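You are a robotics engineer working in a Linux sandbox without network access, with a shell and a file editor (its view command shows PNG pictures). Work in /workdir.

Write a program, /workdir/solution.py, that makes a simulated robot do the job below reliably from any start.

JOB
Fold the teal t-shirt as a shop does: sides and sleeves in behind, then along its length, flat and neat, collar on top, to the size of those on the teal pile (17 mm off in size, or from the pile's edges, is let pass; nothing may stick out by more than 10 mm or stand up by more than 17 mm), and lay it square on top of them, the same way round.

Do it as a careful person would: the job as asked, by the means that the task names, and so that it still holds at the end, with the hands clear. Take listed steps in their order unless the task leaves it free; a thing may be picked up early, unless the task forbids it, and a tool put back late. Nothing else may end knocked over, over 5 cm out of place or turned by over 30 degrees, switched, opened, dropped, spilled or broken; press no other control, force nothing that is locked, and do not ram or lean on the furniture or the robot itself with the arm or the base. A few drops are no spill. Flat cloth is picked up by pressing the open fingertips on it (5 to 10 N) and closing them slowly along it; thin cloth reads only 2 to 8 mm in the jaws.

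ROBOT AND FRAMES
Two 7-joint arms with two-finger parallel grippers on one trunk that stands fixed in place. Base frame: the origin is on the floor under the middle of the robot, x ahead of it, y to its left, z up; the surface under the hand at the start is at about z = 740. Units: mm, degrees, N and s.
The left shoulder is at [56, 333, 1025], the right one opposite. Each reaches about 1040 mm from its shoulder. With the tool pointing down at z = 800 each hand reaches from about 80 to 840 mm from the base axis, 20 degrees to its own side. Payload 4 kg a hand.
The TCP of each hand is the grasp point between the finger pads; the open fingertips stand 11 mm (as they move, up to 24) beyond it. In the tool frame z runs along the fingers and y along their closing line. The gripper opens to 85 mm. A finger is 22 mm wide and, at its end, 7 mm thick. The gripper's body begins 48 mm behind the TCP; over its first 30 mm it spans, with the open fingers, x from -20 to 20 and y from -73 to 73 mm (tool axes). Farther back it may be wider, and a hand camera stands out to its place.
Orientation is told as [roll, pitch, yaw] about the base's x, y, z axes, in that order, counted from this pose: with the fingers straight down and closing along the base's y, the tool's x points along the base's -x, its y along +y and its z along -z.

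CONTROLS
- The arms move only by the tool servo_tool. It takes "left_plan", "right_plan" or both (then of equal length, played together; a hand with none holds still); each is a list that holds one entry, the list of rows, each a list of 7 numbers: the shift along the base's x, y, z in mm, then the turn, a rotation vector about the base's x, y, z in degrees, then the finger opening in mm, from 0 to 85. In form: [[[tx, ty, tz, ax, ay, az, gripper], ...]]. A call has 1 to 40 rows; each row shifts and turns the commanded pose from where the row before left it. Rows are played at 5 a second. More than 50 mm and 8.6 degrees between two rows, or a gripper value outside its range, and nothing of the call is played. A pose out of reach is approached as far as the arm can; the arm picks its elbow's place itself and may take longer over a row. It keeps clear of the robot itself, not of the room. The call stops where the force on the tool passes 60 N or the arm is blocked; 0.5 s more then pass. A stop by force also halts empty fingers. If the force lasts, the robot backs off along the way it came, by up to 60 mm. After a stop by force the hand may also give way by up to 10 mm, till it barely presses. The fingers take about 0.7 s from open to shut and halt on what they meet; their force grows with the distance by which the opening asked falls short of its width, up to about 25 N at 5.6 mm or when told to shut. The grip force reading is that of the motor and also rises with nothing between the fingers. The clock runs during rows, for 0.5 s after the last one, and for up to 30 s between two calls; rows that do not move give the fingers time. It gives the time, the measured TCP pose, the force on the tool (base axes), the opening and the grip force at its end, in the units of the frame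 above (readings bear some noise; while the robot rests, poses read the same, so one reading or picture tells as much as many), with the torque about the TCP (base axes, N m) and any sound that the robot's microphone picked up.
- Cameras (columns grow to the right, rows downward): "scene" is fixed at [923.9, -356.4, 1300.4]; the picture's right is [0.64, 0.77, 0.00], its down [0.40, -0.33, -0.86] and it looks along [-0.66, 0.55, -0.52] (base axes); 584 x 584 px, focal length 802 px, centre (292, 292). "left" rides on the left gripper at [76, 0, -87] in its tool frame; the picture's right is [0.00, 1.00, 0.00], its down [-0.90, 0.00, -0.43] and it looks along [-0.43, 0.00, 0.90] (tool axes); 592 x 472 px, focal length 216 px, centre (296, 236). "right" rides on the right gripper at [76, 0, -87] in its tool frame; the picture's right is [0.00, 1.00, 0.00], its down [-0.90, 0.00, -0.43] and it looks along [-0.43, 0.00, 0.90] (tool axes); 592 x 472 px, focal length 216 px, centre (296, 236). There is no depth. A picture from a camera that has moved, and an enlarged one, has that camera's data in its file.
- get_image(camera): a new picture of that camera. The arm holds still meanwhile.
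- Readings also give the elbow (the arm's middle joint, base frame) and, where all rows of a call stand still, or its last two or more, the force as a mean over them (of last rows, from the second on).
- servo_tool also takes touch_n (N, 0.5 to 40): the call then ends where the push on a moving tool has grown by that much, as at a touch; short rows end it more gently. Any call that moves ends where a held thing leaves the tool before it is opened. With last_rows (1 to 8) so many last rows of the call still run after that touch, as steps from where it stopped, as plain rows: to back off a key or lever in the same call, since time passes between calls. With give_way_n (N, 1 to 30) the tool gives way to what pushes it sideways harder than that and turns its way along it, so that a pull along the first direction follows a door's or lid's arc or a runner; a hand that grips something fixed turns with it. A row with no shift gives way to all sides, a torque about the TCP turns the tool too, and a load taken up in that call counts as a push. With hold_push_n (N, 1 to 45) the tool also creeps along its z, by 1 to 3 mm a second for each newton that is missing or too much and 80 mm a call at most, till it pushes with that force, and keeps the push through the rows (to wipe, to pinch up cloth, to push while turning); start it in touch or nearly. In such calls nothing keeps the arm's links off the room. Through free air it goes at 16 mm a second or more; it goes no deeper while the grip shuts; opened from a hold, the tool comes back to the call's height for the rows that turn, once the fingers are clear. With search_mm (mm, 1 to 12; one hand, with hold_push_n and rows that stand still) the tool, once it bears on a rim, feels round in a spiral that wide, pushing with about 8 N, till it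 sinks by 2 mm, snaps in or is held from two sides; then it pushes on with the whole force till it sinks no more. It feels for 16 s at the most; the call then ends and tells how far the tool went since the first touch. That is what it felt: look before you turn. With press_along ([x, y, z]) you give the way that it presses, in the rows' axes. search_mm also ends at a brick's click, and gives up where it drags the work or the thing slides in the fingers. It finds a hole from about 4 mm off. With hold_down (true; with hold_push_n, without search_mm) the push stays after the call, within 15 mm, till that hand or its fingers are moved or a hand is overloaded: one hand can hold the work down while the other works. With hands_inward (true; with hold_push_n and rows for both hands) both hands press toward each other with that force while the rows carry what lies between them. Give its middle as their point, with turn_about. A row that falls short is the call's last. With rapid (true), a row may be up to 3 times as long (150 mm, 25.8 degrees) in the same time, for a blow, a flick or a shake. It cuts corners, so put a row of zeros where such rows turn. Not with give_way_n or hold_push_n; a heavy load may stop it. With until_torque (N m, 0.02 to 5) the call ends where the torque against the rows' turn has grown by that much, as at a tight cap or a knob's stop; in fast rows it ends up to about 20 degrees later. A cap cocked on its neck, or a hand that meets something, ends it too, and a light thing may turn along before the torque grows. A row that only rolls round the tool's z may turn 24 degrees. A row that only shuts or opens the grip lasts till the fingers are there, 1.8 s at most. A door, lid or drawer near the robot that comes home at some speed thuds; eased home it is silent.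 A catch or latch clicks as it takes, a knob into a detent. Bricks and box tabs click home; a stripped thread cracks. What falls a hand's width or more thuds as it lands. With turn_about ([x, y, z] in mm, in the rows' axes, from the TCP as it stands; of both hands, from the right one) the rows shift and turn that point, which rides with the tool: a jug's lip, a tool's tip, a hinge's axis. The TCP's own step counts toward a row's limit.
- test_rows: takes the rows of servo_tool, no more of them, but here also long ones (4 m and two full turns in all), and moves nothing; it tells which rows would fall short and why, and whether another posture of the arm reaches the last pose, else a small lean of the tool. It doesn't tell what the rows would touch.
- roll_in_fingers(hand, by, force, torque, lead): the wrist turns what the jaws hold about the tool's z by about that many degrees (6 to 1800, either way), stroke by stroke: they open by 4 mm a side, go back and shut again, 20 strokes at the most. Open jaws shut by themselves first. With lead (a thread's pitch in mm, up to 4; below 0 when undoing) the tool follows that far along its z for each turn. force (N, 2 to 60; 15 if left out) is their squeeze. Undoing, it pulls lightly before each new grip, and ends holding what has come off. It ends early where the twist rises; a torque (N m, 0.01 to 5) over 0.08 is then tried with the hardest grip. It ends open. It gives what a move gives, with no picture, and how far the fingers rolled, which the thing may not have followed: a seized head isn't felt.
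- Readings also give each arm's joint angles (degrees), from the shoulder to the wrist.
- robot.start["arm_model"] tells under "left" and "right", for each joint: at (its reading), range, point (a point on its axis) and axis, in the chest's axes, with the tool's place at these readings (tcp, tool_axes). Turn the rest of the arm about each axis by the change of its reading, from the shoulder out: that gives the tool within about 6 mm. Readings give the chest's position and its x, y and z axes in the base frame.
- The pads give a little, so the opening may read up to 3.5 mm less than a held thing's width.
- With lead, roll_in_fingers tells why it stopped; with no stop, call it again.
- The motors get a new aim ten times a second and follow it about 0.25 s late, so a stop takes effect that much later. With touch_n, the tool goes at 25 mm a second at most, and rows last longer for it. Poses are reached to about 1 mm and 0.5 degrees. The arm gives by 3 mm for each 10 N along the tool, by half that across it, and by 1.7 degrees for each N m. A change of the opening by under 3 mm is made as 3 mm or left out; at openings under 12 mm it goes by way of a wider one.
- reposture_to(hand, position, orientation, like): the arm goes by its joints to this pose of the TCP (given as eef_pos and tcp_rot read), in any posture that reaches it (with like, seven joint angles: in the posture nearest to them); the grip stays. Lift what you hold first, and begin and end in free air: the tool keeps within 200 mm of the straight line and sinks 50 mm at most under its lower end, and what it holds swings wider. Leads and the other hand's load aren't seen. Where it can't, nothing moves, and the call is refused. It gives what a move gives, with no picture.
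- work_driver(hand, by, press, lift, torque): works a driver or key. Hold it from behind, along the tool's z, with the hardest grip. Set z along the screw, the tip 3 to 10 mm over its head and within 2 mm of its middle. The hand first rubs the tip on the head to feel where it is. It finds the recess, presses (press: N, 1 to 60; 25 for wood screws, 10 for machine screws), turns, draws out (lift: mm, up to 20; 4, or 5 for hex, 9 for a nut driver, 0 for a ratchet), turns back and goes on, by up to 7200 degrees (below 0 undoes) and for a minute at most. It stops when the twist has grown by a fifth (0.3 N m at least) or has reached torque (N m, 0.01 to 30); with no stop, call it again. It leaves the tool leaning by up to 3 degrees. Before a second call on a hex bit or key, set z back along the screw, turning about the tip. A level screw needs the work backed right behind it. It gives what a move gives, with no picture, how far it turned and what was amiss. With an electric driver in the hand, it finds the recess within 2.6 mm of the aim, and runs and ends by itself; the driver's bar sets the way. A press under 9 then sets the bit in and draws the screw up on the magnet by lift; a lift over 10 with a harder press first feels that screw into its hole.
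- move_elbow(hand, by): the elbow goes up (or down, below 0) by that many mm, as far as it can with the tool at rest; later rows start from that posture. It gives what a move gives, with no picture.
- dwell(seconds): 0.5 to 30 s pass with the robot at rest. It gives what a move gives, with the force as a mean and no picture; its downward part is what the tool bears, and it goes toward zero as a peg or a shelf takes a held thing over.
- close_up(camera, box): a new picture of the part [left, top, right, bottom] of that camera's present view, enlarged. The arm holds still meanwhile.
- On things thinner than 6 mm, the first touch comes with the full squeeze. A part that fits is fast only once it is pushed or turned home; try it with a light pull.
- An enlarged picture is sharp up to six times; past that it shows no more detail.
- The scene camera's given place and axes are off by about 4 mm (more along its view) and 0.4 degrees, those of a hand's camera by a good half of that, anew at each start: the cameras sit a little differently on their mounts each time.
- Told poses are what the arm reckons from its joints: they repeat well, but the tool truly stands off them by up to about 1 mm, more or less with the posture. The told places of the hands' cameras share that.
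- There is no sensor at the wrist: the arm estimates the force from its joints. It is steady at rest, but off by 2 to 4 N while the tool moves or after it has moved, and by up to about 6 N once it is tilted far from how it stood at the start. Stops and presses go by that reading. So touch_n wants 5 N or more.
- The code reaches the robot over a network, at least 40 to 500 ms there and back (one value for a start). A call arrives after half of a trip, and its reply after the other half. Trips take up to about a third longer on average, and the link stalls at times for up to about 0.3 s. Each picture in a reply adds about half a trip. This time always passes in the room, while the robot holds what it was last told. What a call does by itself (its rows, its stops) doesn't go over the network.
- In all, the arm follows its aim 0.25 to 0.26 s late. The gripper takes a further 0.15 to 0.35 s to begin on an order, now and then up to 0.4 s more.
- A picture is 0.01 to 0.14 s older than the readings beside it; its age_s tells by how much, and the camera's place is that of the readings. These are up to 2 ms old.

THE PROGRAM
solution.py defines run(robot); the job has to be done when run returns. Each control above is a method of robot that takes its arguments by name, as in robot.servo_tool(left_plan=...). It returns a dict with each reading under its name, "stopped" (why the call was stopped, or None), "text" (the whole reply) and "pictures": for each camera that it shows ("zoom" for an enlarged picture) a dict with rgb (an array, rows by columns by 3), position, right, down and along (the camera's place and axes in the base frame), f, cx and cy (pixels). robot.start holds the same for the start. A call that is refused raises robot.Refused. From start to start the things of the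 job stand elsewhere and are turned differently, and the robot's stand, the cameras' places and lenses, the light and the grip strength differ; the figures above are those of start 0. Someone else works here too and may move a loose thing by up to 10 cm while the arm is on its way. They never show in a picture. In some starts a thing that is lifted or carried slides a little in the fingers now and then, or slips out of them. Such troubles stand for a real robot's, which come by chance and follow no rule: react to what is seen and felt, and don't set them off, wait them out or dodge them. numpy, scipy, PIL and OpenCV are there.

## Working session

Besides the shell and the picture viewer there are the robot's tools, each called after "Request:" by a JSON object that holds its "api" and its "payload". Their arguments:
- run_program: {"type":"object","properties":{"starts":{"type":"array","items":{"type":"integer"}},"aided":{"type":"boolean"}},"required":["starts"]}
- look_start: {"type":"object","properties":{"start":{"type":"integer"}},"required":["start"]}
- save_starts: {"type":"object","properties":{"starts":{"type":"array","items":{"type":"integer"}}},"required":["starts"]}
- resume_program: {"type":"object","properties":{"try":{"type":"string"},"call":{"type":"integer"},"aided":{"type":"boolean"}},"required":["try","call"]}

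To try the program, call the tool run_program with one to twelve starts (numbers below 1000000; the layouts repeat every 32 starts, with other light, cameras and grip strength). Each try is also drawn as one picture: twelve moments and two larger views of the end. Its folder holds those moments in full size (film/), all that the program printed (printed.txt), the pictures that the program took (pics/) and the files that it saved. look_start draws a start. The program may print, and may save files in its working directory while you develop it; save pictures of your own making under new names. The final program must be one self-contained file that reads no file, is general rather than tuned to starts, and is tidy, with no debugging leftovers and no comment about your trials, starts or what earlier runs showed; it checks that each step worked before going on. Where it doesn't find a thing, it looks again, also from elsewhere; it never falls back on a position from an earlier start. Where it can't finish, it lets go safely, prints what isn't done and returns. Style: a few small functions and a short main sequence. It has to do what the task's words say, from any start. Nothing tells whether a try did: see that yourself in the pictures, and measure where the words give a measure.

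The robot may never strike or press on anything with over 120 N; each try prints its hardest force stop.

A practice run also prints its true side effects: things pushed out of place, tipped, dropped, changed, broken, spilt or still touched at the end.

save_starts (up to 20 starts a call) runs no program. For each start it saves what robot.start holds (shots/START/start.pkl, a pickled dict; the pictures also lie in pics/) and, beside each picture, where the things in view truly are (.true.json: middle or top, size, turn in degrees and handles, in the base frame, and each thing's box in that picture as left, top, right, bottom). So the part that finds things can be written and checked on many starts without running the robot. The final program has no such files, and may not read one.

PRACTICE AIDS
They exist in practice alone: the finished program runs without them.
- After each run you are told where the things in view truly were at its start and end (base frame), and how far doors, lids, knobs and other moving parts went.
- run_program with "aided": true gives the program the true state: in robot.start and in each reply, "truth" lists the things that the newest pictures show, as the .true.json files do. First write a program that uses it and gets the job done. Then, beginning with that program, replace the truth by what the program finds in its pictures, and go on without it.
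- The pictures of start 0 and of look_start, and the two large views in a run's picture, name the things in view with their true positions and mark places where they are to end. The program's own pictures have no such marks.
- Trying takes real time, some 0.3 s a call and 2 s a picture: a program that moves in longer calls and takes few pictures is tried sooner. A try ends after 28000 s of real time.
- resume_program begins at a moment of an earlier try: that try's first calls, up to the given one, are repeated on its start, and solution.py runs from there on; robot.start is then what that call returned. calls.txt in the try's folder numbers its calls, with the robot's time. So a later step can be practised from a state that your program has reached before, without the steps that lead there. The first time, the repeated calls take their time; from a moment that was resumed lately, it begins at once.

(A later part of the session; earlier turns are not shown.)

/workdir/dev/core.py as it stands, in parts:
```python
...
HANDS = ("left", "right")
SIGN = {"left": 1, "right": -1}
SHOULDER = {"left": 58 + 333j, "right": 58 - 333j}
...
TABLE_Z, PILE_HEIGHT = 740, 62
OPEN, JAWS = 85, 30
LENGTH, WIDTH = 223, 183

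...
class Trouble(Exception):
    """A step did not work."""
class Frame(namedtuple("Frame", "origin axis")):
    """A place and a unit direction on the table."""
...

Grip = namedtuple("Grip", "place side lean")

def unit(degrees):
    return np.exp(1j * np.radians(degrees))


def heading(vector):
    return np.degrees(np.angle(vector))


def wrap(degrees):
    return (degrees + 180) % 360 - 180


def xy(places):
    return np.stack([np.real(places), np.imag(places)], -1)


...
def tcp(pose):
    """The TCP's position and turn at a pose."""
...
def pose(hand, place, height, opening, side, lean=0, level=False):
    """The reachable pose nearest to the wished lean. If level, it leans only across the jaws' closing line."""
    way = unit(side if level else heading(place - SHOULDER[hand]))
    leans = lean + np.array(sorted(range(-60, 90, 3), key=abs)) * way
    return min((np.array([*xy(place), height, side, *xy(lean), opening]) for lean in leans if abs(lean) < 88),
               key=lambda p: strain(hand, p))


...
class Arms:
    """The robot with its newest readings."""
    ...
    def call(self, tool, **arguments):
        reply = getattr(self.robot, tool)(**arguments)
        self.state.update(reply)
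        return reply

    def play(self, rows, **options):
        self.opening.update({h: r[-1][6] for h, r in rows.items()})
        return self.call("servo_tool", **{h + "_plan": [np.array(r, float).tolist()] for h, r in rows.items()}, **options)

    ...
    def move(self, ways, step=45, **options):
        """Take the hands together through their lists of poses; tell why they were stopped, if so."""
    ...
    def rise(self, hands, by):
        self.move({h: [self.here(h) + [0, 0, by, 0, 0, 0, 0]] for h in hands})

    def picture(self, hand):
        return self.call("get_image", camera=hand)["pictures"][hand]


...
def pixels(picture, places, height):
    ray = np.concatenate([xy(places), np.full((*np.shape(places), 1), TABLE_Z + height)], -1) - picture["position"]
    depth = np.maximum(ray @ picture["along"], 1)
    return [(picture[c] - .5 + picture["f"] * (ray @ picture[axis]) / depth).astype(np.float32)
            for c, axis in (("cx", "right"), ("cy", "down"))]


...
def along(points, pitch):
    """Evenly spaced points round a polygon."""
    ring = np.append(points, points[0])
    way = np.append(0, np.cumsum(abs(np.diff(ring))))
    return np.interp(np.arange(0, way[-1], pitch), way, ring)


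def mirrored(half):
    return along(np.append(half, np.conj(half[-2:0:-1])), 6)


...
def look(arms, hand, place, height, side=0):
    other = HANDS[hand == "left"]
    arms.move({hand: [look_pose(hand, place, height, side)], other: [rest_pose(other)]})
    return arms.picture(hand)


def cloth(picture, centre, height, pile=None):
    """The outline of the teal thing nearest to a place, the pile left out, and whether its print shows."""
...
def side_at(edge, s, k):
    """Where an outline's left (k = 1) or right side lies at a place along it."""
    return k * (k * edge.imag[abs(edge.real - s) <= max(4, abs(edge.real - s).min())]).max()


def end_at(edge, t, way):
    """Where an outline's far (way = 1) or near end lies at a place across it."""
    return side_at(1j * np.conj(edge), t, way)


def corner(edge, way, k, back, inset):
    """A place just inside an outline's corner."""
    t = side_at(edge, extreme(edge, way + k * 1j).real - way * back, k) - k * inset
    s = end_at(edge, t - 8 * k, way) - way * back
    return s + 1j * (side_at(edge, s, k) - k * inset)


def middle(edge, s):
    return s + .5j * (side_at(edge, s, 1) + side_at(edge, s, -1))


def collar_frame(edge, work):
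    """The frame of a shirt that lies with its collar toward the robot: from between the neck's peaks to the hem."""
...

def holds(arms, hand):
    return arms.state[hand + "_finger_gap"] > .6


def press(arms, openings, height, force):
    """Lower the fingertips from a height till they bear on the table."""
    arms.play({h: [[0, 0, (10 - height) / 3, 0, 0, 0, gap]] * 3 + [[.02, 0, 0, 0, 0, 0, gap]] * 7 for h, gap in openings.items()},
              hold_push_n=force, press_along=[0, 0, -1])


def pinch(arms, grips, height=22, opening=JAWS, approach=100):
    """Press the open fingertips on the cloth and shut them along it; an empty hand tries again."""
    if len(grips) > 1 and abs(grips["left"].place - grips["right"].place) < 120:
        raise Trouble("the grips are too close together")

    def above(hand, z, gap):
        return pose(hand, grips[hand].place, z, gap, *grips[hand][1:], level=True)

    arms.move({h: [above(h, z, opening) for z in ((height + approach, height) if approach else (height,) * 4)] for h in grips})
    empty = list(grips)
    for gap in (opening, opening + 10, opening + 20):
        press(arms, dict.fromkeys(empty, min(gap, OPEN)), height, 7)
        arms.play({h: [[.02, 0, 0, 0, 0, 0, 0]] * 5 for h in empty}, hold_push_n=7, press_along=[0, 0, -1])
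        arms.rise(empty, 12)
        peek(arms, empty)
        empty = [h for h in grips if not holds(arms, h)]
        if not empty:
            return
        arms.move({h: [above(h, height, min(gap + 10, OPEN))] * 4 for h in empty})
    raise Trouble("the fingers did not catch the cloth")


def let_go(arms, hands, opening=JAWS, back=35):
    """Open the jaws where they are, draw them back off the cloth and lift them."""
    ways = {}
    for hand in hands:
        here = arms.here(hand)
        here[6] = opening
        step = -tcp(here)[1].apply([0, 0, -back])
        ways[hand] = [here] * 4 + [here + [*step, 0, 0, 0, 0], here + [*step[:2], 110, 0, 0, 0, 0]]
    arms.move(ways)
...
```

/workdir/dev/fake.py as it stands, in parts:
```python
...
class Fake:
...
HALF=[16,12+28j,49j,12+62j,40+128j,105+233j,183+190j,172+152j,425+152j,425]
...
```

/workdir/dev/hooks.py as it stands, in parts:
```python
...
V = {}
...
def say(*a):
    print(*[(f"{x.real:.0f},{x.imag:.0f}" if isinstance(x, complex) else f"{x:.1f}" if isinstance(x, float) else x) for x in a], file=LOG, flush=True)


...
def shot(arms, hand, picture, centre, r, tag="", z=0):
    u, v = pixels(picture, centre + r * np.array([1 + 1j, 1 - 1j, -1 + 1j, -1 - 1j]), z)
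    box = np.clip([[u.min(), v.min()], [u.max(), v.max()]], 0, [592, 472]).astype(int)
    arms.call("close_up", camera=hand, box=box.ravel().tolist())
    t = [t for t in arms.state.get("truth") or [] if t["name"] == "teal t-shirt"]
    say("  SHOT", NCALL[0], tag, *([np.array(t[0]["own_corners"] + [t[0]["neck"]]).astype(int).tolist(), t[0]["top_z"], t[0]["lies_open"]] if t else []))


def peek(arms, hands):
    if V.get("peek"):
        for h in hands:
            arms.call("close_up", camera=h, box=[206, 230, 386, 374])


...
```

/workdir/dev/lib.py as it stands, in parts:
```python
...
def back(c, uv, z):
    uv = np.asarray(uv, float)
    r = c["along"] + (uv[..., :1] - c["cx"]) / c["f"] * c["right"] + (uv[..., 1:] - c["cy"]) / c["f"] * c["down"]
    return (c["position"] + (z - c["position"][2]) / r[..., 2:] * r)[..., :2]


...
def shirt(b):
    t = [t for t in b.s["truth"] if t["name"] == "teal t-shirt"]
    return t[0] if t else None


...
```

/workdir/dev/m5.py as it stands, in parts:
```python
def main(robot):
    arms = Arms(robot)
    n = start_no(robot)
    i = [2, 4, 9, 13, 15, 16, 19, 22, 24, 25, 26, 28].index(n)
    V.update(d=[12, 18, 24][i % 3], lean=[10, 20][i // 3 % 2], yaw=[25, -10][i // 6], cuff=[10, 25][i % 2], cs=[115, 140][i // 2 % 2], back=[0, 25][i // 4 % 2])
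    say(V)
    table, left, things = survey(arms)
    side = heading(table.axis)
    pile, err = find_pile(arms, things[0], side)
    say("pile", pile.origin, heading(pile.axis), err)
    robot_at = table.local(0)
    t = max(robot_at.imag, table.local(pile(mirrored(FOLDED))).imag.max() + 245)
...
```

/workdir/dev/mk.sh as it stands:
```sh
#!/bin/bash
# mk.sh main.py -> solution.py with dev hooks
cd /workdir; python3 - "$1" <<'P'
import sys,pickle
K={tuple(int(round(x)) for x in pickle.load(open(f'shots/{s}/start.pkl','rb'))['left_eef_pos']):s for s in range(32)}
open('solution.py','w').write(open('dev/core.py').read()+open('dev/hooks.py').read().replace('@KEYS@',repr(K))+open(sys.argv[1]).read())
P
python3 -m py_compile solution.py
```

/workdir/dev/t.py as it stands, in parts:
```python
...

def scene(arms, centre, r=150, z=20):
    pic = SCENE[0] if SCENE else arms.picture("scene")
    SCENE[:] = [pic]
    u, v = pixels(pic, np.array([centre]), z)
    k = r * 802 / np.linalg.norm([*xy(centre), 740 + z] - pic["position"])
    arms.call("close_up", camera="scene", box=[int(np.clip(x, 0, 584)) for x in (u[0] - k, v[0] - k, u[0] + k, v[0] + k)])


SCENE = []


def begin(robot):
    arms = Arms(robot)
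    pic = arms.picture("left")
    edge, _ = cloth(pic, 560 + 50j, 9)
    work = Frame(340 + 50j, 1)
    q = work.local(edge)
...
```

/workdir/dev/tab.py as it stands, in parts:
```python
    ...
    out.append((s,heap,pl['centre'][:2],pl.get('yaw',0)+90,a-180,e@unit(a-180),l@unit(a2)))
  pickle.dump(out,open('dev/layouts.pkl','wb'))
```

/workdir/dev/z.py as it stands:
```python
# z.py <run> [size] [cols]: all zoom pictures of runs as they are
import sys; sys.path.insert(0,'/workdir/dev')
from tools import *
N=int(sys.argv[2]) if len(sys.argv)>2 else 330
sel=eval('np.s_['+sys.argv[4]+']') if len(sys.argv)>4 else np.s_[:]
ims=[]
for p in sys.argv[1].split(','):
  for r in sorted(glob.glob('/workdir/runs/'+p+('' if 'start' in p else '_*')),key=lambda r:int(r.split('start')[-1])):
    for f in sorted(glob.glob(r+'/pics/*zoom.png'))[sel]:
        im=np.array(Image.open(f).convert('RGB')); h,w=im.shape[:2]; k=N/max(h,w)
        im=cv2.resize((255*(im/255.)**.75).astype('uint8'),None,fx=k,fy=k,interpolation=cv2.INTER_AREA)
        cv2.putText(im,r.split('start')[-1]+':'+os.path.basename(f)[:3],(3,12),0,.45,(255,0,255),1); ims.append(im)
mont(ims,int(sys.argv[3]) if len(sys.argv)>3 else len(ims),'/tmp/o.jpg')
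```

View /tmp/o.jpg

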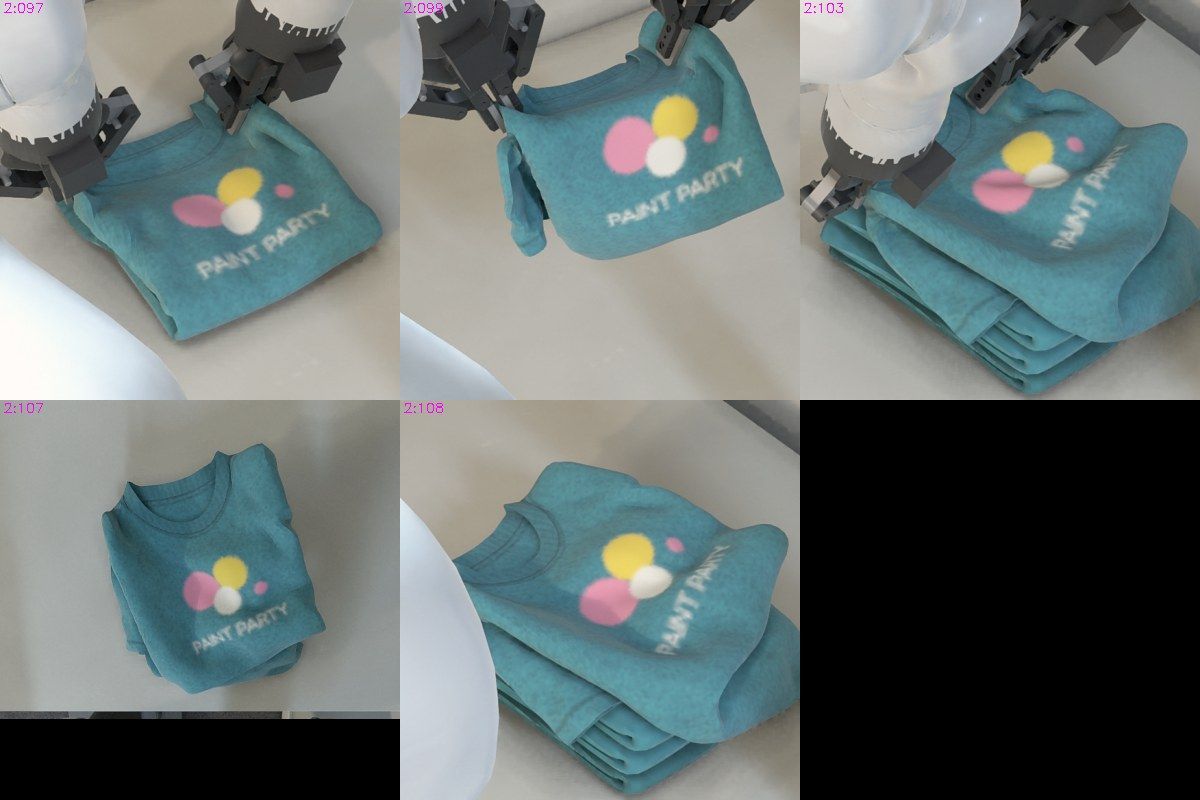

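View /tmp/a.jpg

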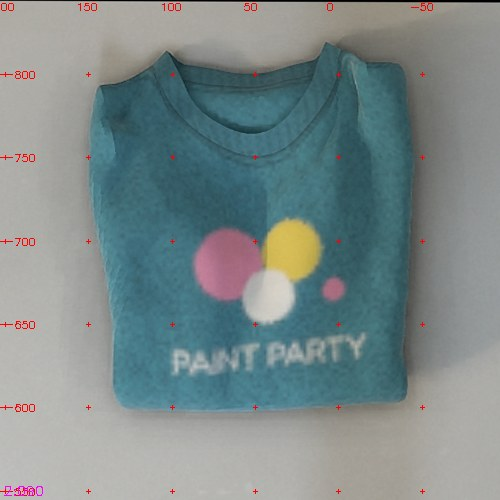

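```bash
cd /workdir; grep -h "lay2\|^shirt\|^side" runs/018_start{2,19,25}/log.txt; python3 - <<'P'
import json,glob
T=json.load(open(sorted(glob.glob('shots/2/pics/*scene.true.json'))[0]))
print(json.dumps(T)[:1500])
P
```

```text
  SHOT 32 lay2 face False [[763, 187, 742], [751, -92, 746], [467, -115, 741], [463, 207, 741], [348, 43, 742]] 770.0 0.9
shirt 337,50 -0.9
side 1 418,144 115,181
side -1 411,-139 115,-173
  SHOT 32 lay2 face False [[875, 264, 742], [857, -19, 742], [565, -16, 741], [565, 306, 741], [451, 156, 742]] 771.0 0.9
shirt 438,155 -2.9
side 1 417,138 140,174
side -1 403,-125 140,-151
  SHOT 32 lay2 face False [[730, 156, 743], [724, -120, 744], [424, -161, 741], [438, 155, 741], [316, -2, 742]] 771.0 0.9
shirt 301,1 1.0
side 1 417,141 115,171
side -1 410,-135 115,-176
{"time_s": 0.0, "things": [{"name": "teal t-shirt", "centre": [536.0, 100.0, 764.0], "corners": [[616.0, 14.0, 742.0], [567.0, 218.0, 767.0], [464.0, 208.0, 752.0], [495.0, 2.0, 751.0]], "top_z": 808.0, "own_corners": [[535.0, 131.0, 741.0], [519.0, 111.0, 741.0], [550.0, 48.0, 741.0], [460.0, 131.0, 747.0]], "lies_open": 0.23, "neck": [596.0, 89.0, 750.0], "box": [164, 337, 311, 465]}, {"name": "folded teal t-shirt", "centre": [489.0, -298.0, 792.0], "size": [189.0, 229.0, 21.0], "yaw": -80.0, "tilt": 0, "foot_top_z": [782.0, 802.0], "box": [391, 252, 551, 363]}, {"name": "folded teal t-shirt", "centre": [495.0, -287.0, 771.0], "size": [189.0, 229.0, 21.0], "yaw": -79.0, "tilt": 0, "foot_top_z": [758.0, 783.0], "box": [387, 295, 545, 373]}, {"name": "folded teal t-shirt", "centre": [491.0, -294.0, 750.0], "size": [189.0, 229.0, 21.0], "yaw": -81.0, "tilt": 0, "foot_top_z": [738.0, 762.0], "box": [391, 315, 548, 382]}]}
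```

```bash
cd /workdir && cp dev/core.py dev/core_018.py && python3 - <<'P'
s=open('dev/core.py').read()
a=s.index('def holds(')
s=s[:a]+'''def holds(arms, hand):
    return arms.state[hand + "_finger_gap"] > .6


def press(arms, openings, height, force):
    """Lower the fingertips from a height till they bear on the table."""
    arms.play({h: [[0, 0, (10 - height) / 3, 0, 0, 0, gap]] * 3 + [[.02, 0, 0, 0, 0, 0, gap]] * 7 for h, gap in openings.items()},
              hold_push_n=force, press_along=[0, 0, -1])


def jaw_rows(gaps, out):
    """Rows that take the jaws through these openings while the finger opposite to `out` stays in place."""
    return [[*xy(out * (b - a) / 2 + .02), 0, 0, 0, 0, b] for a, b in zip(gaps, gaps[1:])]


def pinch(arms, grips, height=22, opening=JAWS):
    """Press the open fingertips on the cloth and shut them along it; an empty hand tries again."""
    if len(grips) > 1 and abs(grips["left"].place - grips["right"].place) < 100:
        raise Trouble("the grips are too close together")

    def above(hand, z, gap):
        place, side, lean, out = grips[hand]
        return pose(hand, place + out * gap / 2, z, gap, side, lean, level=True)

    arms.move({h: [above(h, z, opening) for z in (height + 100, height)] for h in grips})
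    empty = list(grips)
    for gap in (opening, opening + 10, opening + 20):
        press(arms, dict.fromkeys(empty, gap), height, 7)
        gaps = [*np.linspace(gap, 13, 6), 0, 0, 0, 0] if any(grips[h].out for h in empty) else [gap] + [0] * 5
        arms.play({h: jaw_rows(gaps, grips[h].out) for h in empty}, hold_push_n=7, press_along=[0, 0, -1])
        arms.rise(empty, 12)
        peek(arms, empty)
        empty = [h for h in grips if not holds(arms, h)]
        if not empty:
            return
        arms.move({h: [above(h, height, gap + 10)] * 4 for h in empty})
    raise Trouble("the fingers did not catch the cloth")


def let_go(arms, hands, opening=JAWS, back=35):
    """Open the jaws where they are, draw them back off the cloth and lift them."""
    ways = {}
    for hand in hands:
        here = arms.here(hand)
        here[6] = opening
        step = -tcp(here)[1].apply([0, 0, -back])
        ways[hand] = [here] * 4 + [here + [*step, 0, 0, 0, 0], here + [*step[:2], 110, 0, 0, 0, 0]]
    arms.move(ways)


def unfold_jaws(arms, outs, opening, wipe):
    """Open the outer fingers, smooth the held edges down with the inner ones and lift the hands."""
    gaps = [6, *np.linspace(14, opening, 5), opening]
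    arms.play({h: jaw_rows(gaps, out) + [[*xy(out * wipe / 3), 3, 0, 0, 0, opening]] * 3 + [[0, 0, 35, 0, 0, 0, opening]] * 3 for h, out in outs.items()})
    for _ in range(3):
        if not arms.state["stopped"]:
            break
        say("NOTE redo", arms.state["stopped"][:60])
        arms.play({h: [[0, 0, 0, 0, 0, 0, opening]] * 2 + [[0, 0, 35, 0, 0, 0, opening]] * 3 for h in outs})


def together(*steps):
    return {h: [step[h] for step in steps] for h in steps[0]}


def pair(frame, s, z, half, tilt=0, inward=0, turn=0, upright=90):
    """Poses of both shut hands, side by side on a frame's axis; the right one leans no more than upright allows."""
    leans = {"left": tilt - 1j * inward, "right": tilt + 1j * min(inward, upright)}
    return {h: pose(h, frame(s + 1j * half * k), z, 0, heading(frame.axis) - turn * k, leans[h] * frame.axis) for h, k in SIGN.items()}


def side_grip(frame, place, k, inward=5, turn=0, tilt=10, sweep=False):
    """Jaws astride the left (k = 1) or right side of the cloth."""
    return Grip(frame(place), heading(frame.axis) - turn * k, (tilt - 1j * inward * k) * frame.axis, sweep * 1j * k * frame.axis)


def sideways(frame):
    return {h: 1j * k * frame.axis for h, k in SIGN.items()}


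def stretch(arms, frame, half, turn):
    """Lift what both hands hold and draw them apart till it is taut; tell half their distance."""
    arms.rise(HANDS, 300)
    arms.move(together(pair(frame, 240, 450, half, 24, 8, turn)))
    arms.move(together(pair(frame, 240, 450, 240, 24, 8, turn)), step=5.1, touch_n=5)
    return abs(arms.place("left") - arms.place("right")) / 2 - 5


def open_heap(arms, work, places):
    """Lift the heap by two corners and draw it down toward the robot."""
    places = dict(zip(HANDS, sorted(places, key=lambda p: -work.local(p).imag)))
    grips = {}
    for hand, other in zip(HANDS, HANDS[::-1]):
        side, across, tilt = heading(places[hand] - SHOULDER[hand]), places[other] - places[hand], 18
        if abs(across) < 210:
            side, tilt = heading(across) + np.clip(wrap(side - heading(across)), -45, 45), 24
        grips[hand] = Grip(places[hand], side, tilt * unit(side))
    pinch(arms, grips, 26)
    half = stretch(arms, work, max(abs(across) / 2 - 10, 100), 18)
    arms.move(together(*(pair(work, s, z, half, 22, 8, 18) for s, z in ((480, 370), (400, 275), (145, 22), (100, 5)))))
    let_go(arms, HANDS)


def spread(arms, work, edge):
    """Lift the shirt by its far corners and draw it down away from the robot."""
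    places = {h: corner(edge, 1, k, 14, 10) for h, k in SIGN.items()}
    pinch(arms, {h: side_grip(work, places[h], k) for h, k in SIGN.items()}, 22, 36)
    half = stretch(arms, work, abs(places["left"] - places["right"]) / 2 - 15, 0)
    way = ((-20, 460, 10), (-20, 440, 10), (50, 350, 10), (375, 25, 30), (425, 5, 30))
    arms.move(together(*(pair(work, s, z, half, 15, inward) for s, z, inward in way)))
    let_go(arms, HANDS)


def turn_over(arms, grips, goals, course):
    """Carry what the hands hold to their goals; the course lists the share of the way, the height and the share of the turn."""
    ways = {h: [] for h in grips}
    for hand in grips:
        a, b = grips[hand], goals[hand]
        for way, height, turn in course:
            lean = a.lean + (b.lean - a.lean) * turn - V.get("bow", 0) * a.out * np.sin(np.pi * turn)
            ways[hand].append(pose(hand, a.place + (b.place - a.place) * way, height, 0, a.side + (b.side - a.side) * turn, lean))
    arms.move(ways, step=30)


def fold_side(arms, shirt, edge, far):
    """Fold one side with its sleeve over the back."""
    k, near = SIGN[far], HANDS[far == "left"]
    hem = corner(edge, 1, k, 14, 10)
    cuff = V["cs"] + 1j * (side_at(edge, V["cs"], k) - 12 * k)
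    say("side", k, hem, cuff)
    ahead, lean = heading(shirt.axis), 25 * unit(25 * k) * shirt.axis
    grips = {far: side_grip(shirt, hem, k), near: Grip(shirt(cuff), ahead + 25 * k, lean)}
    goals = {far: side_grip(shirt, np.conj(hem) + 1j * k * (WIDTH + V["hem"]), k, -25),
             near: Grip(shirt(np.conj(cuff) + 1j * k * (WIDTH + V["cuff"])), ahead - V["yaw"] * k, (15 + V["cl"] * 1j * k) * shirt.axis)}
    pinch(arms, grips, 28, 38)
    turn_over(arms, grips, goals, ((.07, 22, .07), (.25, 42, .25), (.5, 52, .5), (.75, 46, .75), (.93, 28, .93), (1, 8, 1)))
    if V["sw"] is None:
        let_go(arms, HANDS)
    else:
        unfold_jaws(arms, dict.fromkeys(HANDS, -1j * k * shirt.axis), 34, V["sw"])


def fold_length(arms, strip, edge):
    """Roll the collar's half over on the hem's, so low that the sleeves stay between the two."""
    end, bite = 2 * LENGTH + V["over"] - 38, V["bite1"]
    end = end_at(edge, 0, 1) + (end - 430)
    places = {h: 38 + 1j * (side_at(edge, 45, k) - bite * k) for h, k in SIGN.items()}
    grips = {h: side_grip(strip, places[h], k, 12, 155, -20, True) for h, k in SIGN.items()}
    goals = {h: side_grip(strip, end + 1j * places[h].imag, k, 24, 0, 20) for h, k in SIGN.items()}
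    say("length", end, *places.values())
    pinch(arms, grips, 32, bite + 16)
    V["bow"] = 10
    turn_over(arms, grips, goals, ((.02, 28, .15), (.07, 50, .45), (.17, 65, .75), (.3, 70, 1), (.6, 65, 1), (.87, 45, 1), (1, 12, 1)))
    unfold_jaws(arms, sideways(strip), 36, V["wipe1"])


def packet_frame(edge, about):
    """The frame at the middle of a folded shirt, with its length and width."""
    local = about.local(edge)
    near, far = local.real.min(), local.real.max()
    a, b = middle(local, near + 35), middle(local, far - 55)
    frame = Frame(about(a), about.axis * unit(heading(b - a)))
    local = frame.local(edge)
    near, far = local.real.min(), local.real.max()
    width = np.mean([side_at(local, s, 1) - side_at(local, s, -1) for s in np.linspace(near + 30, far - 50, 5)])
    return Frame(frame((near + far) / 2), frame.axis), far - near, width


def stack(arms, packet, edge, pile):
    """Take all layers at both sides of the open end, lift the packet and draw it down on the pile."""
    top, bite = PILE_HEIGHT, V["bite2"]
    s = edge.real.max() - V["gs"]
    places = {h: s + 1j * (side_at(edge, s - 20, k) - bite * k) for h, k in SIGN.items()}
    say("all layers", *places.values())
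    pinch(arms, {h: side_grip(packet, places[h], k, 10, 0, 20, True) for h, k in SIGN.items()}, 34, bite + 20)
    half = abs(arms.place("left") - arms.place("right")) / 2
    held = Frame(packet(sum(places.values()) / 2), packet.axis)
    hang = s - edge.real.min()
    lift = ((-15, 60, 20), (-60, 130, 15), (-140, hang + 20, 10), (-170, top + hang + 35, 5))
    arms.move(together(*(pair(held, x, z, half, tilt, 20) for x, z, tilt in lift)), step=30)
    scene(arms, held(-170), 170, 170)
    goal = Frame(pile(1j * sum(places.values()).imag / 2), pile.axis)
    arms.move(together(pair(Frame(goal(0) + 100j, pile.axis), -100, top + hang + 35, half, 0, 20, 0, 10)), step=35)
    near = s - hang
    lay = ((near - V["drag"], hang + 35, 0), (near - V["drag"], hang - 5, 0), (near + 25, hang - 55, 5), (s - 30, 32, 18), (s, 12, 20))
    arms.move(together(*(pair(goal, x, top + z, half, tilt, 20, 0, 10) for x, z, tilt in lay)), step=25)
    scene(arms, pile(0), 150, 70)
    unfold_jaws(arms, sideways(pile), bite + 14, V["wipe2"])


def pat(arms, frame, places, base):
    """Press the cloth flat at these places with the right hand's open fingertips."""
    for place in places:
        arms.move({"right": [pose("right", frame(place), base + 48, 60, heading(frame.axis), 0, True)]})
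        press(arms, {"right": 60}, 48, 12)
        for _ in range(3):
            here = arms.here("right")
            here[2] = base + 48
            if not arms.move({"right": [here]}):
                break
'''
s=s.replace('Grip = namedtuple("Grip", "place side lean")','Grip = namedtuple("Grip", "place side lean out", defaults=[0])')
s=s.replace("LENGTH, WIDTH = 223, 183","LENGTH, WIDTH = 226, 186")
open('dev/core.py','w').write(s)
h=open('dev/hooks.py').read()
h=h.replace('def peek(','''def scene(arms, centre, r=150, z=20):
    if not V.get("scene"):
        return
    pic = arms.robot.start["pictures"].get("scene") or (SCENE[0] if SCENE else arms.picture("scene"))
    SCENE[:] = [pic]
    u, v = pixels(pic, np.array([centre]), z)
    k = r * 802 / np.linalg.norm([*xy(centre), 740 + z] - pic["position"])
    box = [int(np.clip(x, 0, 584)) for x in (u[0] - k, v[0] - k, u[0] + k, v[0] + k)]
    if box[2] - box[0] > 40 and box[3] - box[1] > 40:
        arms.call("close_up", camera="scene", box=box)


SCENE = []


def peek(''')
h=h.replace('''t[0]["top_z"], t[0]["lies_open"]] if t else []))''','''t[0]["top_z"], t[0]["lies_open"]] if t else []))
    if t and tag.startswith(("packet", "laid", "patted")):
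        c = np.array(t[0]["corners"])[:, :2] @ [1, 1j]
        say("  RECT", *abs(c - np.roll(c, 1)), *c)''')
h=h.replace('arms.robot.start["pictures"].get("scene")','arms.robot.start.get("pictures", {}).get("scene")')
open('dev/hooks.py','w').write(h)
P
cat > dev/r2.py <<'P'


def finish(arms, strip, edge, pile, side):
    fold_length(arms, strip, edge)
    pic = look(arms, "left", strip(330), 440, side)
    shot(arms, "left", pic, strip(345), 170, "packet", 18)
    edge = cloth(pic, strip(330), 14, pile)[0]
    packet, length, width = packet_frame(edge, strip)
    say("NOTE P", f"{length:.0f}x{width:.0f}")
    stack(arms, packet, packet.local(edge), pile)
    say("NOTE")

    def result(tag):
        pic = look(arms, "right", pile.origin, 430, side)
        shot(arms, "right", pic, pile.origin, 170, tag, 70)
        q = pile.local(cloth(pic, pile.origin, 72)[0])
        say("END", q.real.min(), q.real.max(), q.imag.min(), q.imag.max())
    result("laid")
    pat(arms, pile, V.get("pats", [-85 + 45j, -85 - 45j, 55 - 50j, 55 + 50j, -15 + 40j, -15 - 40j]), PILE_HEIGHT)
    result("patted")
    scene(arms, pile(0), 150, 70)
P
cat dev/r2.py > dev/t.py; cat >> dev/t.py <<'P'


def main(robot):
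    arms = Arms(robot)
    V.update(scene=1, over=34, bite1=20, wipe1=15, bite2=30, gs=58, drag=15, wipe2=15)
    edge, _ = cloth(arms.picture("left"), 560 + 50j, 9)
    work = Frame(340 + 50j, 1)
    q = work.local(edge)
    a, b = middle(q, 70), middle(q, 370)
    line = Frame(work(a), work.axis * unit(heading(b - a)))
    strip = Frame(line(line.local(edge).real.min()), line.axis)
    finish(arms, strip, strip.local(edge), Frame(487 - 295j, unit(11.4)), 0)
P
dev/mk.sh dev/t.py
```

```text
(no output)
```

Request:
{"api": "resume_program", "payload": {"try": "018_start2", "call": 52, "aided": true}}

```text
start 2: the program ran to its end; ended at 219 s after 51 calls; force stops 0; side effects: none; picture: runs/022_start2/film.png
truly, at the start (base frame, mm): teal t-shirt middle [536.0, 100.0, 764.0], its own corners (two of the hem, then the upper outer ends) [[535.0, 131.0, 741.0], [519.0, 111.0, 741.0], [550.0, 48.0, 741.0], [460.0, 131.0, 747.0]], the middle of its top edge [596.0, 89.0, 750.0], 23% lying open; folded teal t-shirt middle [489.0, -298.0, 792.0], turned -80.0 degrees; folded teal t-shirt middle [495.0, -287.0, 771.0], turned -79.0 degrees; folded teal t-shirt middle [491.0, -294.0, 750.0], turned -81.0 degrees
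truly, at the end (base frame, mm): teal t-shirt middle [468.0, -316.0, 816.0], its own corners (two of the hem, then the upper outer ends) [[454.0, -307.0, 804.0], [554.0, -321.0, 806.0], [485.0, -346.0, 820.0], [417.0, -215.0, 800.0]], the middle of its top edge [582.0, -278.0, 810.0], 28% lying open; folded teal t-shirt middle [490.0, -297.0, 792.0], turned -80.0 degrees; folded teal t-shirt middle [495.0, -287.0, 771.0], turned -79.0 degrees; folded teal t-shirt middle [491.0, -294.0, 750.0], turned -81.0 degrees
```

```bash
cd /workdir; cut -c1-170 runs/022_start2/log.txt | grep -v "^[0-9]*\[[0-9|]*\] R"; python3 dev/z.py 022 400 3 -6:
```

```text
length 442.6 38,67 38,-68
2[133|11] L 382,135,32,-155,t24 F1,1,-1 g36.1/0 e478 R 381,-35,33,155,t23 F2,2,0 g36.3/0 e-245 
3[136|36] L 382,135,1,-155,t23 F0,1,7 g36.3/1 e475 R 381,-36,1,155,t23 F0,0,4 g36.7/0 e-240 
4[138|67] L 383,118,2,-155,t23 F3,4,8 g4.0/5 e459 R 382,-18,2,155,t23 F0,-2,8 g3.5/25 e-229 
5[139|76] L 381,117,11,-155,t23 F1,0,-1 g4.0/4 e459 R 381,-17,10,155,t23 F1,-1,-1 g3.5/25 e-231 
6[146|158] L 787,119,12,0,t31 F0,-0,0 g4.0/4 e361 R 786,-16,12,-0,t32 F-2,-0,1 g3.5/25 e-180 
7[150|188] L 787,149,120,0,t31 F2,0,-1 g36.3/0 e375 R 787,-47,119,-0,t32 F-1,0,0 g36.3/0 e-198 
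8[154|194] L 614,53,330,-0,t9 F2,1,0 g85.1/0 e224 R 400,-331,380,0,t9 F1,-0,-1 g85.1/0 e-352 
  SHOT 10 packet [[811, 75, 749], [800, 23, 749], [704, 2, 752], [697, 104, 750], [803, 46, 751]] 781.0 0.2
  RECT 198.0 176.0 188.4 161.2 809,-38 807,138 619,126 611,-35
NOTE P 209x172
all layers 46,57 46,-57
11[158|202] L 763,134,34,0,t23 F2,1,-1 g50.4/0 e296 R 763,-31,35,-0,t22 F-0,-0,-1 g50.4/0 e-134 
12[161|224] L 763,134,-0,0,t23 F-0,0,8 g50.8/1 e292 R 763,-31,-1,-0,t22 F-3,-2,7 g50.8/1 e-133 
13[164|254] L 766,110,4,0,t23 F1,5,8 g5.5/6 e276 R 766,-6,5,-1,t23 F-0,-3,6 g7.7/12 e-121 
14[164|269] L 764,108,10,0,t22 F1,1,-0 g5.3/5 e275 R 764,-6,9,-0,t22 F0,-1,-1 g7.3/11 e-121 
15[168|299] L 592,110,248,-0,t21 F3,-0,-3 g5.3/5 e355 R 592,-4,247,0,t20 F-0,-0,-2 g6.8/10 e-198 
18[171|335] L 379,-159,248,11,t20 F2,1,-1 g5.3/5 e221 R 402,-270,248,11,t10 F-0,0,0 g6.8/10 e-309 
19[175|379] L 521,-230,73,12,t28 F1,2,0 g5.3/4 e78 R 543,-342,75,11,t22 F-1,-1,1 g6.8/10 e-337 
21[179|419] L 513,-197,182,12,t28 F3,1,-0 g44.0/0 e140 R 550,-376,187,11,t22 F-1,-1,-1 g44.0/0 e-331 
NOTE
22[183|425] L 399,333,380,0,t9 F1,1,-0 g85.1/0 e335 R 427,-295,319,-0,t9 F2,-1,-0 g85.1/0 e-327 
  SHOT 24 laid [[453, -312, 804], [553, -326, 806], [485, -351, 821], [415, -220, 805], [574, -284, 804]] 855.0 0.3
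  RECT 183.1 162.6 221.9 158.5 606,-360 557,-205 350,-285 433,-420
END -133.2 107.9 -118.4 95.7
48[218|775] L 399,333,380,0,t9 F1,1,-1 g85.1/0 e335 R 426,-295,321,-0,t9 F-0,-1,-1 g85.1/0 e-329 
  SHOT 50 patted [[454, -307, 804], [554, -321, 806], [485, -346, 820], [417, -215, 800], [582, -278, 810]] 841.0 0.3
  RECT 196.1 167.3 218.8 155.7 611,-354 556,-196 352,-275 424,-413
END -127.0 117.3 -104.6 97.8
```

View /tmp/o.jpg

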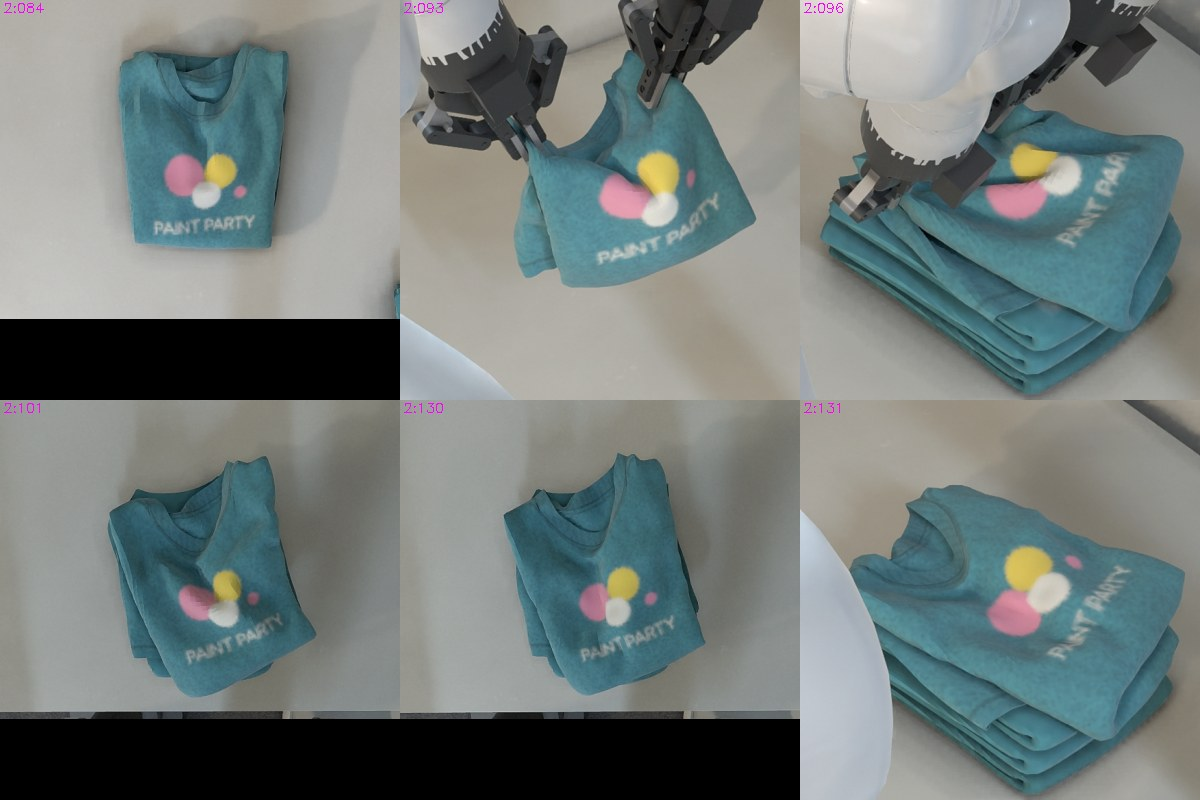

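```bash
cd /workdir && python3 - <<'P'
import pickle,numpy as np
for s,h,p,yaw,a,e,l in pickle.load(open('dev/layouts.pkl','rb')):
    t=complex(*p)+np.exp(1j*np.radians(yaw))*(55+60j)
    print(f"{s}:p{p[0]:.0f},{p[1]:.0f},{(yaw+180)%360-180:.0f} e{e:.0f} l{l:.0f} d{np.hypot(abs(t-58-333j),210):.0f}",end=' | ')
s=open('dev/core.py').read()
def rep(a,b):
    global s
    assert s.count(a)==1,a
    s=s.replace(a,b)
rep('''a.place + (b.place - a.place) * way, height, 0,''','''a.place + (b.place - a.place) * way, height * abs(b.place - a.place) + 8 * way, 0,''')
rep("((.07, 22, .07), (.25, 42, .25), (.5, 52, .5), (.75, 46, .75), (.93, 28, .93), (1, 8, 1))","((.07, .21, .07), (.25, .36, .25), (.5, .42, .5), (.75, .36, .75), (.93, .21, .93), (1, 0, 1))")
rep('''- V.get("bow", 0) * a.out * np.sin(np.pi * turn)''','''- 10 * a.out * np.sin(np.pi * turn)''')
a=s.index('def fold_length'); b=s.index('def packet_frame')
s=s[:a]+'''def fold_length(arms, strip, edge):
    """Roll the collar's half over on the hem's, so low that the sleeves stay between the two."""
    end, bite = end_at(edge, 0, 1) + V["over"], V["bite1"]
    places = {h: 38 + 1j * (side_at(edge, 45, k) - bite * k) for h, k in SIGN.items()}
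    half = abs(places["left"] - places["right"]) / 2 + 4
    grips = {h: side_grip(strip, places[h], k, 12, 155, -20, 1) for h, k in SIGN.items()}
    goals = {h: side_grip(strip, end + 1j * half * k, k, 24, 0, 20) for h, k in SIGN.items()}
    say("length", end, *places.values())
    pinch(arms, grips, 32, bite + 20)
    H = V["H"]
    lag = lambda z: 1 - (185 - np.sqrt(185 ** 2 - z * z)) / 400
    turn_over(arms, grips, goals, ((.02, .07, .15), (.07, .125, .45), (.17, .16, .75), (.3, .17, 1), (.6, (65 + H) / 800, 1), (.85, H / 400, 1)))
    for h in HANDS:
        arms.picture(h)
    turn_over(arms, grips, goals, ((lag(H), (H - 8) / 400, 1), (lag(H / 2), (H / 2 - 8) / 400, 1), (1, .01, 1)))
    unfold_jaws(arms, sideways(strip), 36, V["wipe1"])


'''+s[b:]
a=s.index('def stack'); b=s.index('def pat(')
s=s[:a]+'''def stack(arms, packet, edge, pile):
    """Take all layers at both sides of the open end, lift the packet and draw it down on the pile."""
    top, bite, sweep = PILE_HEIGHT, V["bite2"], V["sweep"]
    s, gap = edge.real.max() - V["gs"], bite + 15
    # the inner finger starts `bite` inside the edge
    places = {h: s + 1j * (side_at(edge, s - 10, k) - k * (bite - gap * (1 - sweep) / 2)) for h, k in SIGN.items()}
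    say("all layers", *places.values())
    pinch(arms, {h: side_grip(packet, places[h], k, V["lean"], 0, 20, sweep) for h, k in SIGN.items()}, 38, gap)
    half = abs(arms.place("left") - arms.place("right")) / 2
    held = Frame(packet(sum(places.values()) / 2), packet.axis)
    hang = s - edge.real.min()
    arms.move(together(*(pair(held, x, z, half, 20, 22) for x, z in ((-8, 45), (-22, 80)))), step=30)
    arms.move(together(pair(held, -22, 80, half + 30, 20, 22)), step=3.1, touch_n=5)
    half = abs(arms.place("left") - arms.place("right")) / 2 - 3
    say("NOTE half", half)
    for h in HANDS:
        arms.picture(h)
    lift = ((-60, 130, 15), (-140, hang + 20, 10), (-170, top + hang + 35, 5))
    arms.move(together(*(pair(held, x, z, half, tilt, 22) for x, z, tilt in lift)), step=30)
    scene(arms, held(-170), 170, 170)
    goal = Frame(pile(1j * sum(places.values()).imag / 2), pile.axis)
    arms.move(together(pair(Frame(goal(0) + 100j, pile.axis), -100, top + hang + 35, half, 0, 22, 0, 10)), step=35)
    near = s - hang
    lay = ((near - V["drag"], hang + 35, 0), (near - V["drag"], hang - 5, 0), (near + 25, hang - 55, 5), (s - 30, 36, 18), (s, 14, 20))
    arms.move(together(*(pair(goal, x, top + z, half, tilt, 22, 0, 10) for x, z, tilt in lay)), step=25)
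    unfold_jaws(arms, sideways(pile), 40, V["wipe2"])


'''+s[b:]
rep("sweep=False):","sweep=0):")
rep('''def packet_frame(''','''def strip_frame(edge, about):
    """The frame of a shirt with its sides folded in: from the collar along its middle."""
    local = about.local(edge)
    a, b = (np.median([middle(local, s).imag for s in np.linspace(*span, 9)]) * 1j + np.mean(span) for span in ((45, 130), (290, 400)))
    line = Frame(about(a), about.axis * unit(heading(b - a)))
    return Frame(line(line.local(edge).real.min()), line.axis)


def packet_frame(''')
open('dev/core.py','w').write(s)
m=open('dev/m5.py').read()
a=m.index('    i = [2, 4'); b=m.index('    say(V)')
m=m[:a]+'''    i = STARTS.index(n)
    V.update(scene=1, cs=135, yaw=-10, over=0, bite1=20, gs=60, drag=10)
    V.update(dict(zip(NAMES.split(), TABLE[i])))
'''+m[b:].replace('say(V)','say({k: V[k] for k in NAMES.split()})')
a=m.index('    a, b = middle(q, 70)')
m=m[:a]+'''    strip = strip_frame(edge, shirt)
    finish(arms, strip, strip.local(edge), pile, side)
'''
open('dev/m6.py','w').write(m)
P
cat > dev/v.py <<'P'

STARTS = [0, 2, 4, 7, 9, 13, 15, 19, 22, 25, 26, 28]
NAMES = "sw cl hem cuff H wipe1 bite2 sweep lean wipe2"
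TABLE = [
    (None, 20, 38, 36, 70, 0, 40, .6, 16, 0),
    (0, 20, 32, 32, 90, 15, 45, .6, 16, 15),
    (20, 20, 38, 36, 110, 0, 40, 0, 16, 15),
    (None, 45, 38, 36, 90, 15, 45, 0, 16, 0),
    (0, 45, 32, 32, 110, 0, 40, 1, 16, 15),
    (20, 45, 38, 36, 70, 15, 45, .6, 22, 0),
    (None, 20, 32, 32, 110, 0, 50, .3, 12, 15),
    (0, 20, 38, 36, 70, 15, 35, .6, 22, 0),
    (20, 20, 32, 32, 90, 0, 50, .3, 20, 15),
    (None, 45, 32, 32, 70, 15, 35, 0, 12, 0),
    (0, 45, 38, 36, 90, 0, 40, .3, 20, 15),
    (20, 45, 32, 32, 110, 15, 45, .6, 12, 0),
]
P
cat dev/v.py dev/r2.py dev/m6.py > dev/t.py; dev/mk.sh dev/t.py; cat dev/fake.py | head -60
```

```text
0:p614,-264,-26 e348 l670 d875 | 1:p504,-266,-15 e250 l664 d786 | 2:p489,-298,10 e298 l610 d765 | 3:p285,-692,-76 e443 l353 d1125 | 4:p464,-221,23 e204 l670 d678 | 5:p552,-578,20 e300 l356 d1009 | 6:p678,-358,-20 e350 l516 d975 | 7:p566,-316,-16 e350 l668 d863 | 8:p592,-384,-5 e396 l564 d914 | 9:p544,-399,5 e298 l568 d881 | 10:p642,-292,31 e398 l670 d838 | 11:p631,-308,-19 e398 l560 d907 | 12:p561,-654,31 e250 l320 d1066 | 13:p498,-289,1 e114 l-170 d776 | 14:p581,-392,-4 e298 l568 d911 | 15:p575,-151,-14 e252 l660 d761 | 16:p491,-246,29 e300 l612 d706 | 17:p388,-338,-10 e202 l568 d766 | 18:p635,-624,1 e302 l366 d1116 | 19:p683,-206,13 e398 l664 d840 | 20:p613,-262,32 e400 l570 d796 | 21:p527,-271,-31 e206 l562 d825 | 22:p618,-333,-4 e300 l568 d894 | 23:p612,-216,15 e350 l614 d788 | 24:p548,-321,-19 e300 l566 d859 | 25:p574,-372,-24 e250 l516 d919 | 26:p719,-265,23 e400 l616 d888 | 27:p483,-152,-1 e252 l718 d676 | 28:p609,-181,-33 e348 l664 d827 | 29:p650,-250,-11 e400 l658 d873 | 30:p644,-268,-3 e346 l664 d869 | 31:p642,-273,-27 e348 l664 d902 | # replay-free dry run: kinematic fake robot that checks row limits and prints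 strain
import sys,pickle,os,glob,json
sys.path.insert(0,'/workdir'); sys.path.insert(0,'/workdir/dev'); os.chdir('/tmp')
import numpy as np, solution as S
from scipy.spatial.transform import Rotation as Rot
from tools import loadpic
class Fake:
    def __init__(s,n):
        s.start=pickle.load(open(f'/workdir/shots/{n}/start.pkl','rb')); s.st=dict(s.start); s.rows=0
        for h in S.HANDS: s.set(h,*S.tcp(S.rest_pose(h)),85)
        s.start=dict(s.st)
    def set(s,h,p,R,g):
        s.st[h+'_eef_pos']=list(p); s.st[h+'_tcp_rot']=list(R.as_euler('xyz',degrees=True)); s.st[h+'_finger_gap']=max(g,3)
        f=R.apply([0,0,-1]); lean=S.unit(S.heading(complex(*f[:2])))*np.degrees(np.arccos(np.clip(-f[2],-1,1)))
        side=S.heading(complex(*(S.tool_turn(-180,lean).inv()*R).apply([-1,0,0])[:2]))
        w=np.array(p)-309*f; rel=S.wrap(side-S.heading(complex(*w[:2])-S.SHOULDER[h]))
        s.st[h+'_joint angles']=[0]*6+[rel*(-1 if h=='left' else 1)]
        s.rel=max(getattr(s,'rel',0),abs(rel))
    def servo_tool(s,**a):
        s.rel=0
        for h in S.HANDS:
            if h+'_plan' in a:
                rows=np.array(a[h+'_plan'][0]); assert len(rows)<=40
                if 'touch_n' in a: rows=rows[:8]
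                for r in rows:
                    assert np.linalg.norm(r[:3])<50 and np.linalg.norm(r[3:6])<8.6
                    s.set(h,np.array(s.st[h+'_eef_pos'])+r[:3],Rot.from_rotvec(r[3:6],degrees=True)*Rot.from_euler('xyz',s.st[h+'_tcp_rot'],degrees=True),r[6])
        s.st['clock']+=len(rows)/5+.5
        return dict(s.st,stopped='touch' if 'touch_n' in a else None,text=f'reach rel {s.rel:.0f}' if s.rel>150 else '')
    def get_image(s,camera): return dict(s.st,stopped=None,text='',pictures={camera:None})
    move_elbow=close_up=lambda s,**k:dict(s.st,stopped=None,text='')
HALF=[16,12+28j,49j,12+62j,40+128j,105+233j,183+190j,172+152j,425+152j,425]
if __name__=='__main__':
  for plan in 'X':
    S.V.update(d=24,lean=10,yaw=25,cuff=10,cs=115,back=0)
    a=S.Arms(Fake(2)); work=S.Frame(complex(sys.argv[1]),1); pile=S.Frame(complex(sys.argv[2]),S.unit(float(sys.argv[3])))
    flat=S.along(np.append(HALF,np.conj(HALF[-2:0:-1])),2)
    strip=flat.real+1j*np.clip(flat.imag,-92,92)
    if plan=='X':
        flat=flat.real+1j*np.clip(flat.imag,-192,192)
        sh=S.collar_frame(work(flat*S.unit(3)+15),work); S.say(sh.origin,S.heading(sh.axis))
        S.fold_side(a,sh,flat,'left'); S.fold_side(a,sh,flat,'right')
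    S.stack(a,*S.fold_length(a,sh,strip),pile); S.pat(a,pile,[-85+45j],62)
  os.system("sed -E 's/ F[-0-9,]+ g[^ ]+ e[-0-9]+//g' /tmp/log.txt")
```

```bash
cd /workdir && sed -i 's/(0, 45, 32, 32, 110, 0, 40, 1, 16, 15)/(0, 45, 32, 32, 110, 0, 34, 1, 16, 15)/' dev/v.py && cat dev/v.py dev/r2.py dev/m6.py > dev/t.py; dev/mk.sh dev/t.py; python3 - <<'P'
s=open('dev/fake.py').read()
a=s.index("if __name__")
s=s[:a]+'''if __name__=='__main__':
    S.V.update(cs=135, yaw=-10, over=0, bite1=20, gs=60, drag=10); S.V.update(dict(zip(S.NAMES.split(), S.TABLE[int(sys.argv[4])])))
    a=S.Arms(Fake(2)); work=S.Frame(complex(sys.argv[1]),1); pile=S.Frame(complex(sys.argv[2]),S.unit(float(sys.argv[3])))
    flat=S.along(np.append(HALF,np.conj(HALF[-2:0:-1])),2)
    strip=flat.real+1j*np.clip(flat.imag,-92,92)
    flat=flat.real+1j*np.clip(flat.imag,-192,192)
    sh=S.collar_frame(work(flat*S.unit(3)+15),work); S.say(sh.origin,S.heading(sh.axis))
    S.fold_side(a,sh,flat,'left'); S.fold_side(a,sh,flat,'right')
    st=S.strip_frame(sh(strip),sh)
    S.fold_length(a,st,strip)
    edge=st(350+S.mirrored(S.FOLDED)); p,l,w=S.packet_frame(edge,st); S.say(l,w)
    S.stack(a,p,p.local(edge),pile); S.pat(a,pile,[-85+45j],62)
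    os.system("sed -E 's/ F[-0-9,]+ g[^ ]+ e[-0-9]+//g' /tmp/log.txt")
'''
open('dev/fake.py','w').write(s)
P
python3 dev/fake.py 425+150j 719-265j 23 5 | cut -c1-110
```

```text
439,152 2.7
side 1 411,142 135,180
1[4|0] L 843,313,28,3,t20 R 566,338,28,28,t31 
2[7|0] L 843,313,10,3,t20 R 566,338,10,28,t31 
3[8|0] L 844,313,10,3,t20 R 567,338,9,28,t31 
4[9|0] L 844,313,22,3,t20 R 567,338,21,28,t31 
5[12|0] L 846,253,8,3,t36 R 572,200,8,13,t47 
6[15|0] L 847,219,117,3,t36 R 574,165,112,13,t47 
side -1 411,-142 135,-180
7[18|0] L 583,-22,28,-22,t25 R 857,29,28,3,t37 
8[20|0] L 583,-22,10,-22,t25 R 857,29,10,3,t37 
9[22|0] L 584,-22,9,-22,t25 R 858,30,10,3,t37 
10[22|0] L 584,-22,21,-22,t25 R 858,30,22,3,t37 
11[25|0] L 576,116,8,-7,t47 R 854,89,8,3,t54 
12[28|0] L 574,151,112,-7,t47 R 851,123,122,3,t54 
length 425.0 38,72 38,-72
13[33|0] L 473,246,32,-152,t23 R 482,62,32,158,t23  reach rel 150
14[36|0] L 473,246,10,-152,t23 R 482,62,10,158,t23  reach rel 150
15[38|0] L 474,225,9,-152,t23 R 481,82,9,158,t23 
16[39|0] L 474,225,21,-152,t23 R 481,82,21,158,t23 
17[45|0] L 803,245,75,3,t31 R 810,94,75,3,t37 
20[46|0] L 861,248,12,3,t31 R 868,96,12,3,t48 
21[49|0] L 859,278,120,3,t31 R 869,65,118,3,t48 
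217.9 173.5
all layers 49,56 49,-56
22[51|0] L 834,244,38,3,t30 R 841,97,38,3,t39 
23[53|0] L 834,244,10,3,t30 R 841,97,10,3,t39 
24[55|0] L 837,224,16,3,t30 R 843,117,16,3,t39 
25[56|0] L 837,224,28,3,t30 R 843,117,28,3,t39 
26[57|0] L 813,223,80,3,t30 R 818,116,80,3,t38 
27[59|0] L 811,247,80,3,t30 R 819,92,80,3,t38 STOP touch
NOTE half 74.8
30[62|0] L 664,237,255,3,t23 R 671,88,255,3,t27 
31[64|0] L 598,-135,255,23,t22 R 656,-273,255,23,t10 
32[69|0] L 735,-177,76,23,t30 R 793,-315,76,23,t22 
33[72|0] L 728,-161,184,23,t30 R 800,-331,188,23,t22 
34[73|0] R 623,-257,110,23,t0 
35[76|0] R 623,-257,72,23,t0 
36[76|0] R 623,-257,110,23,t0 
```

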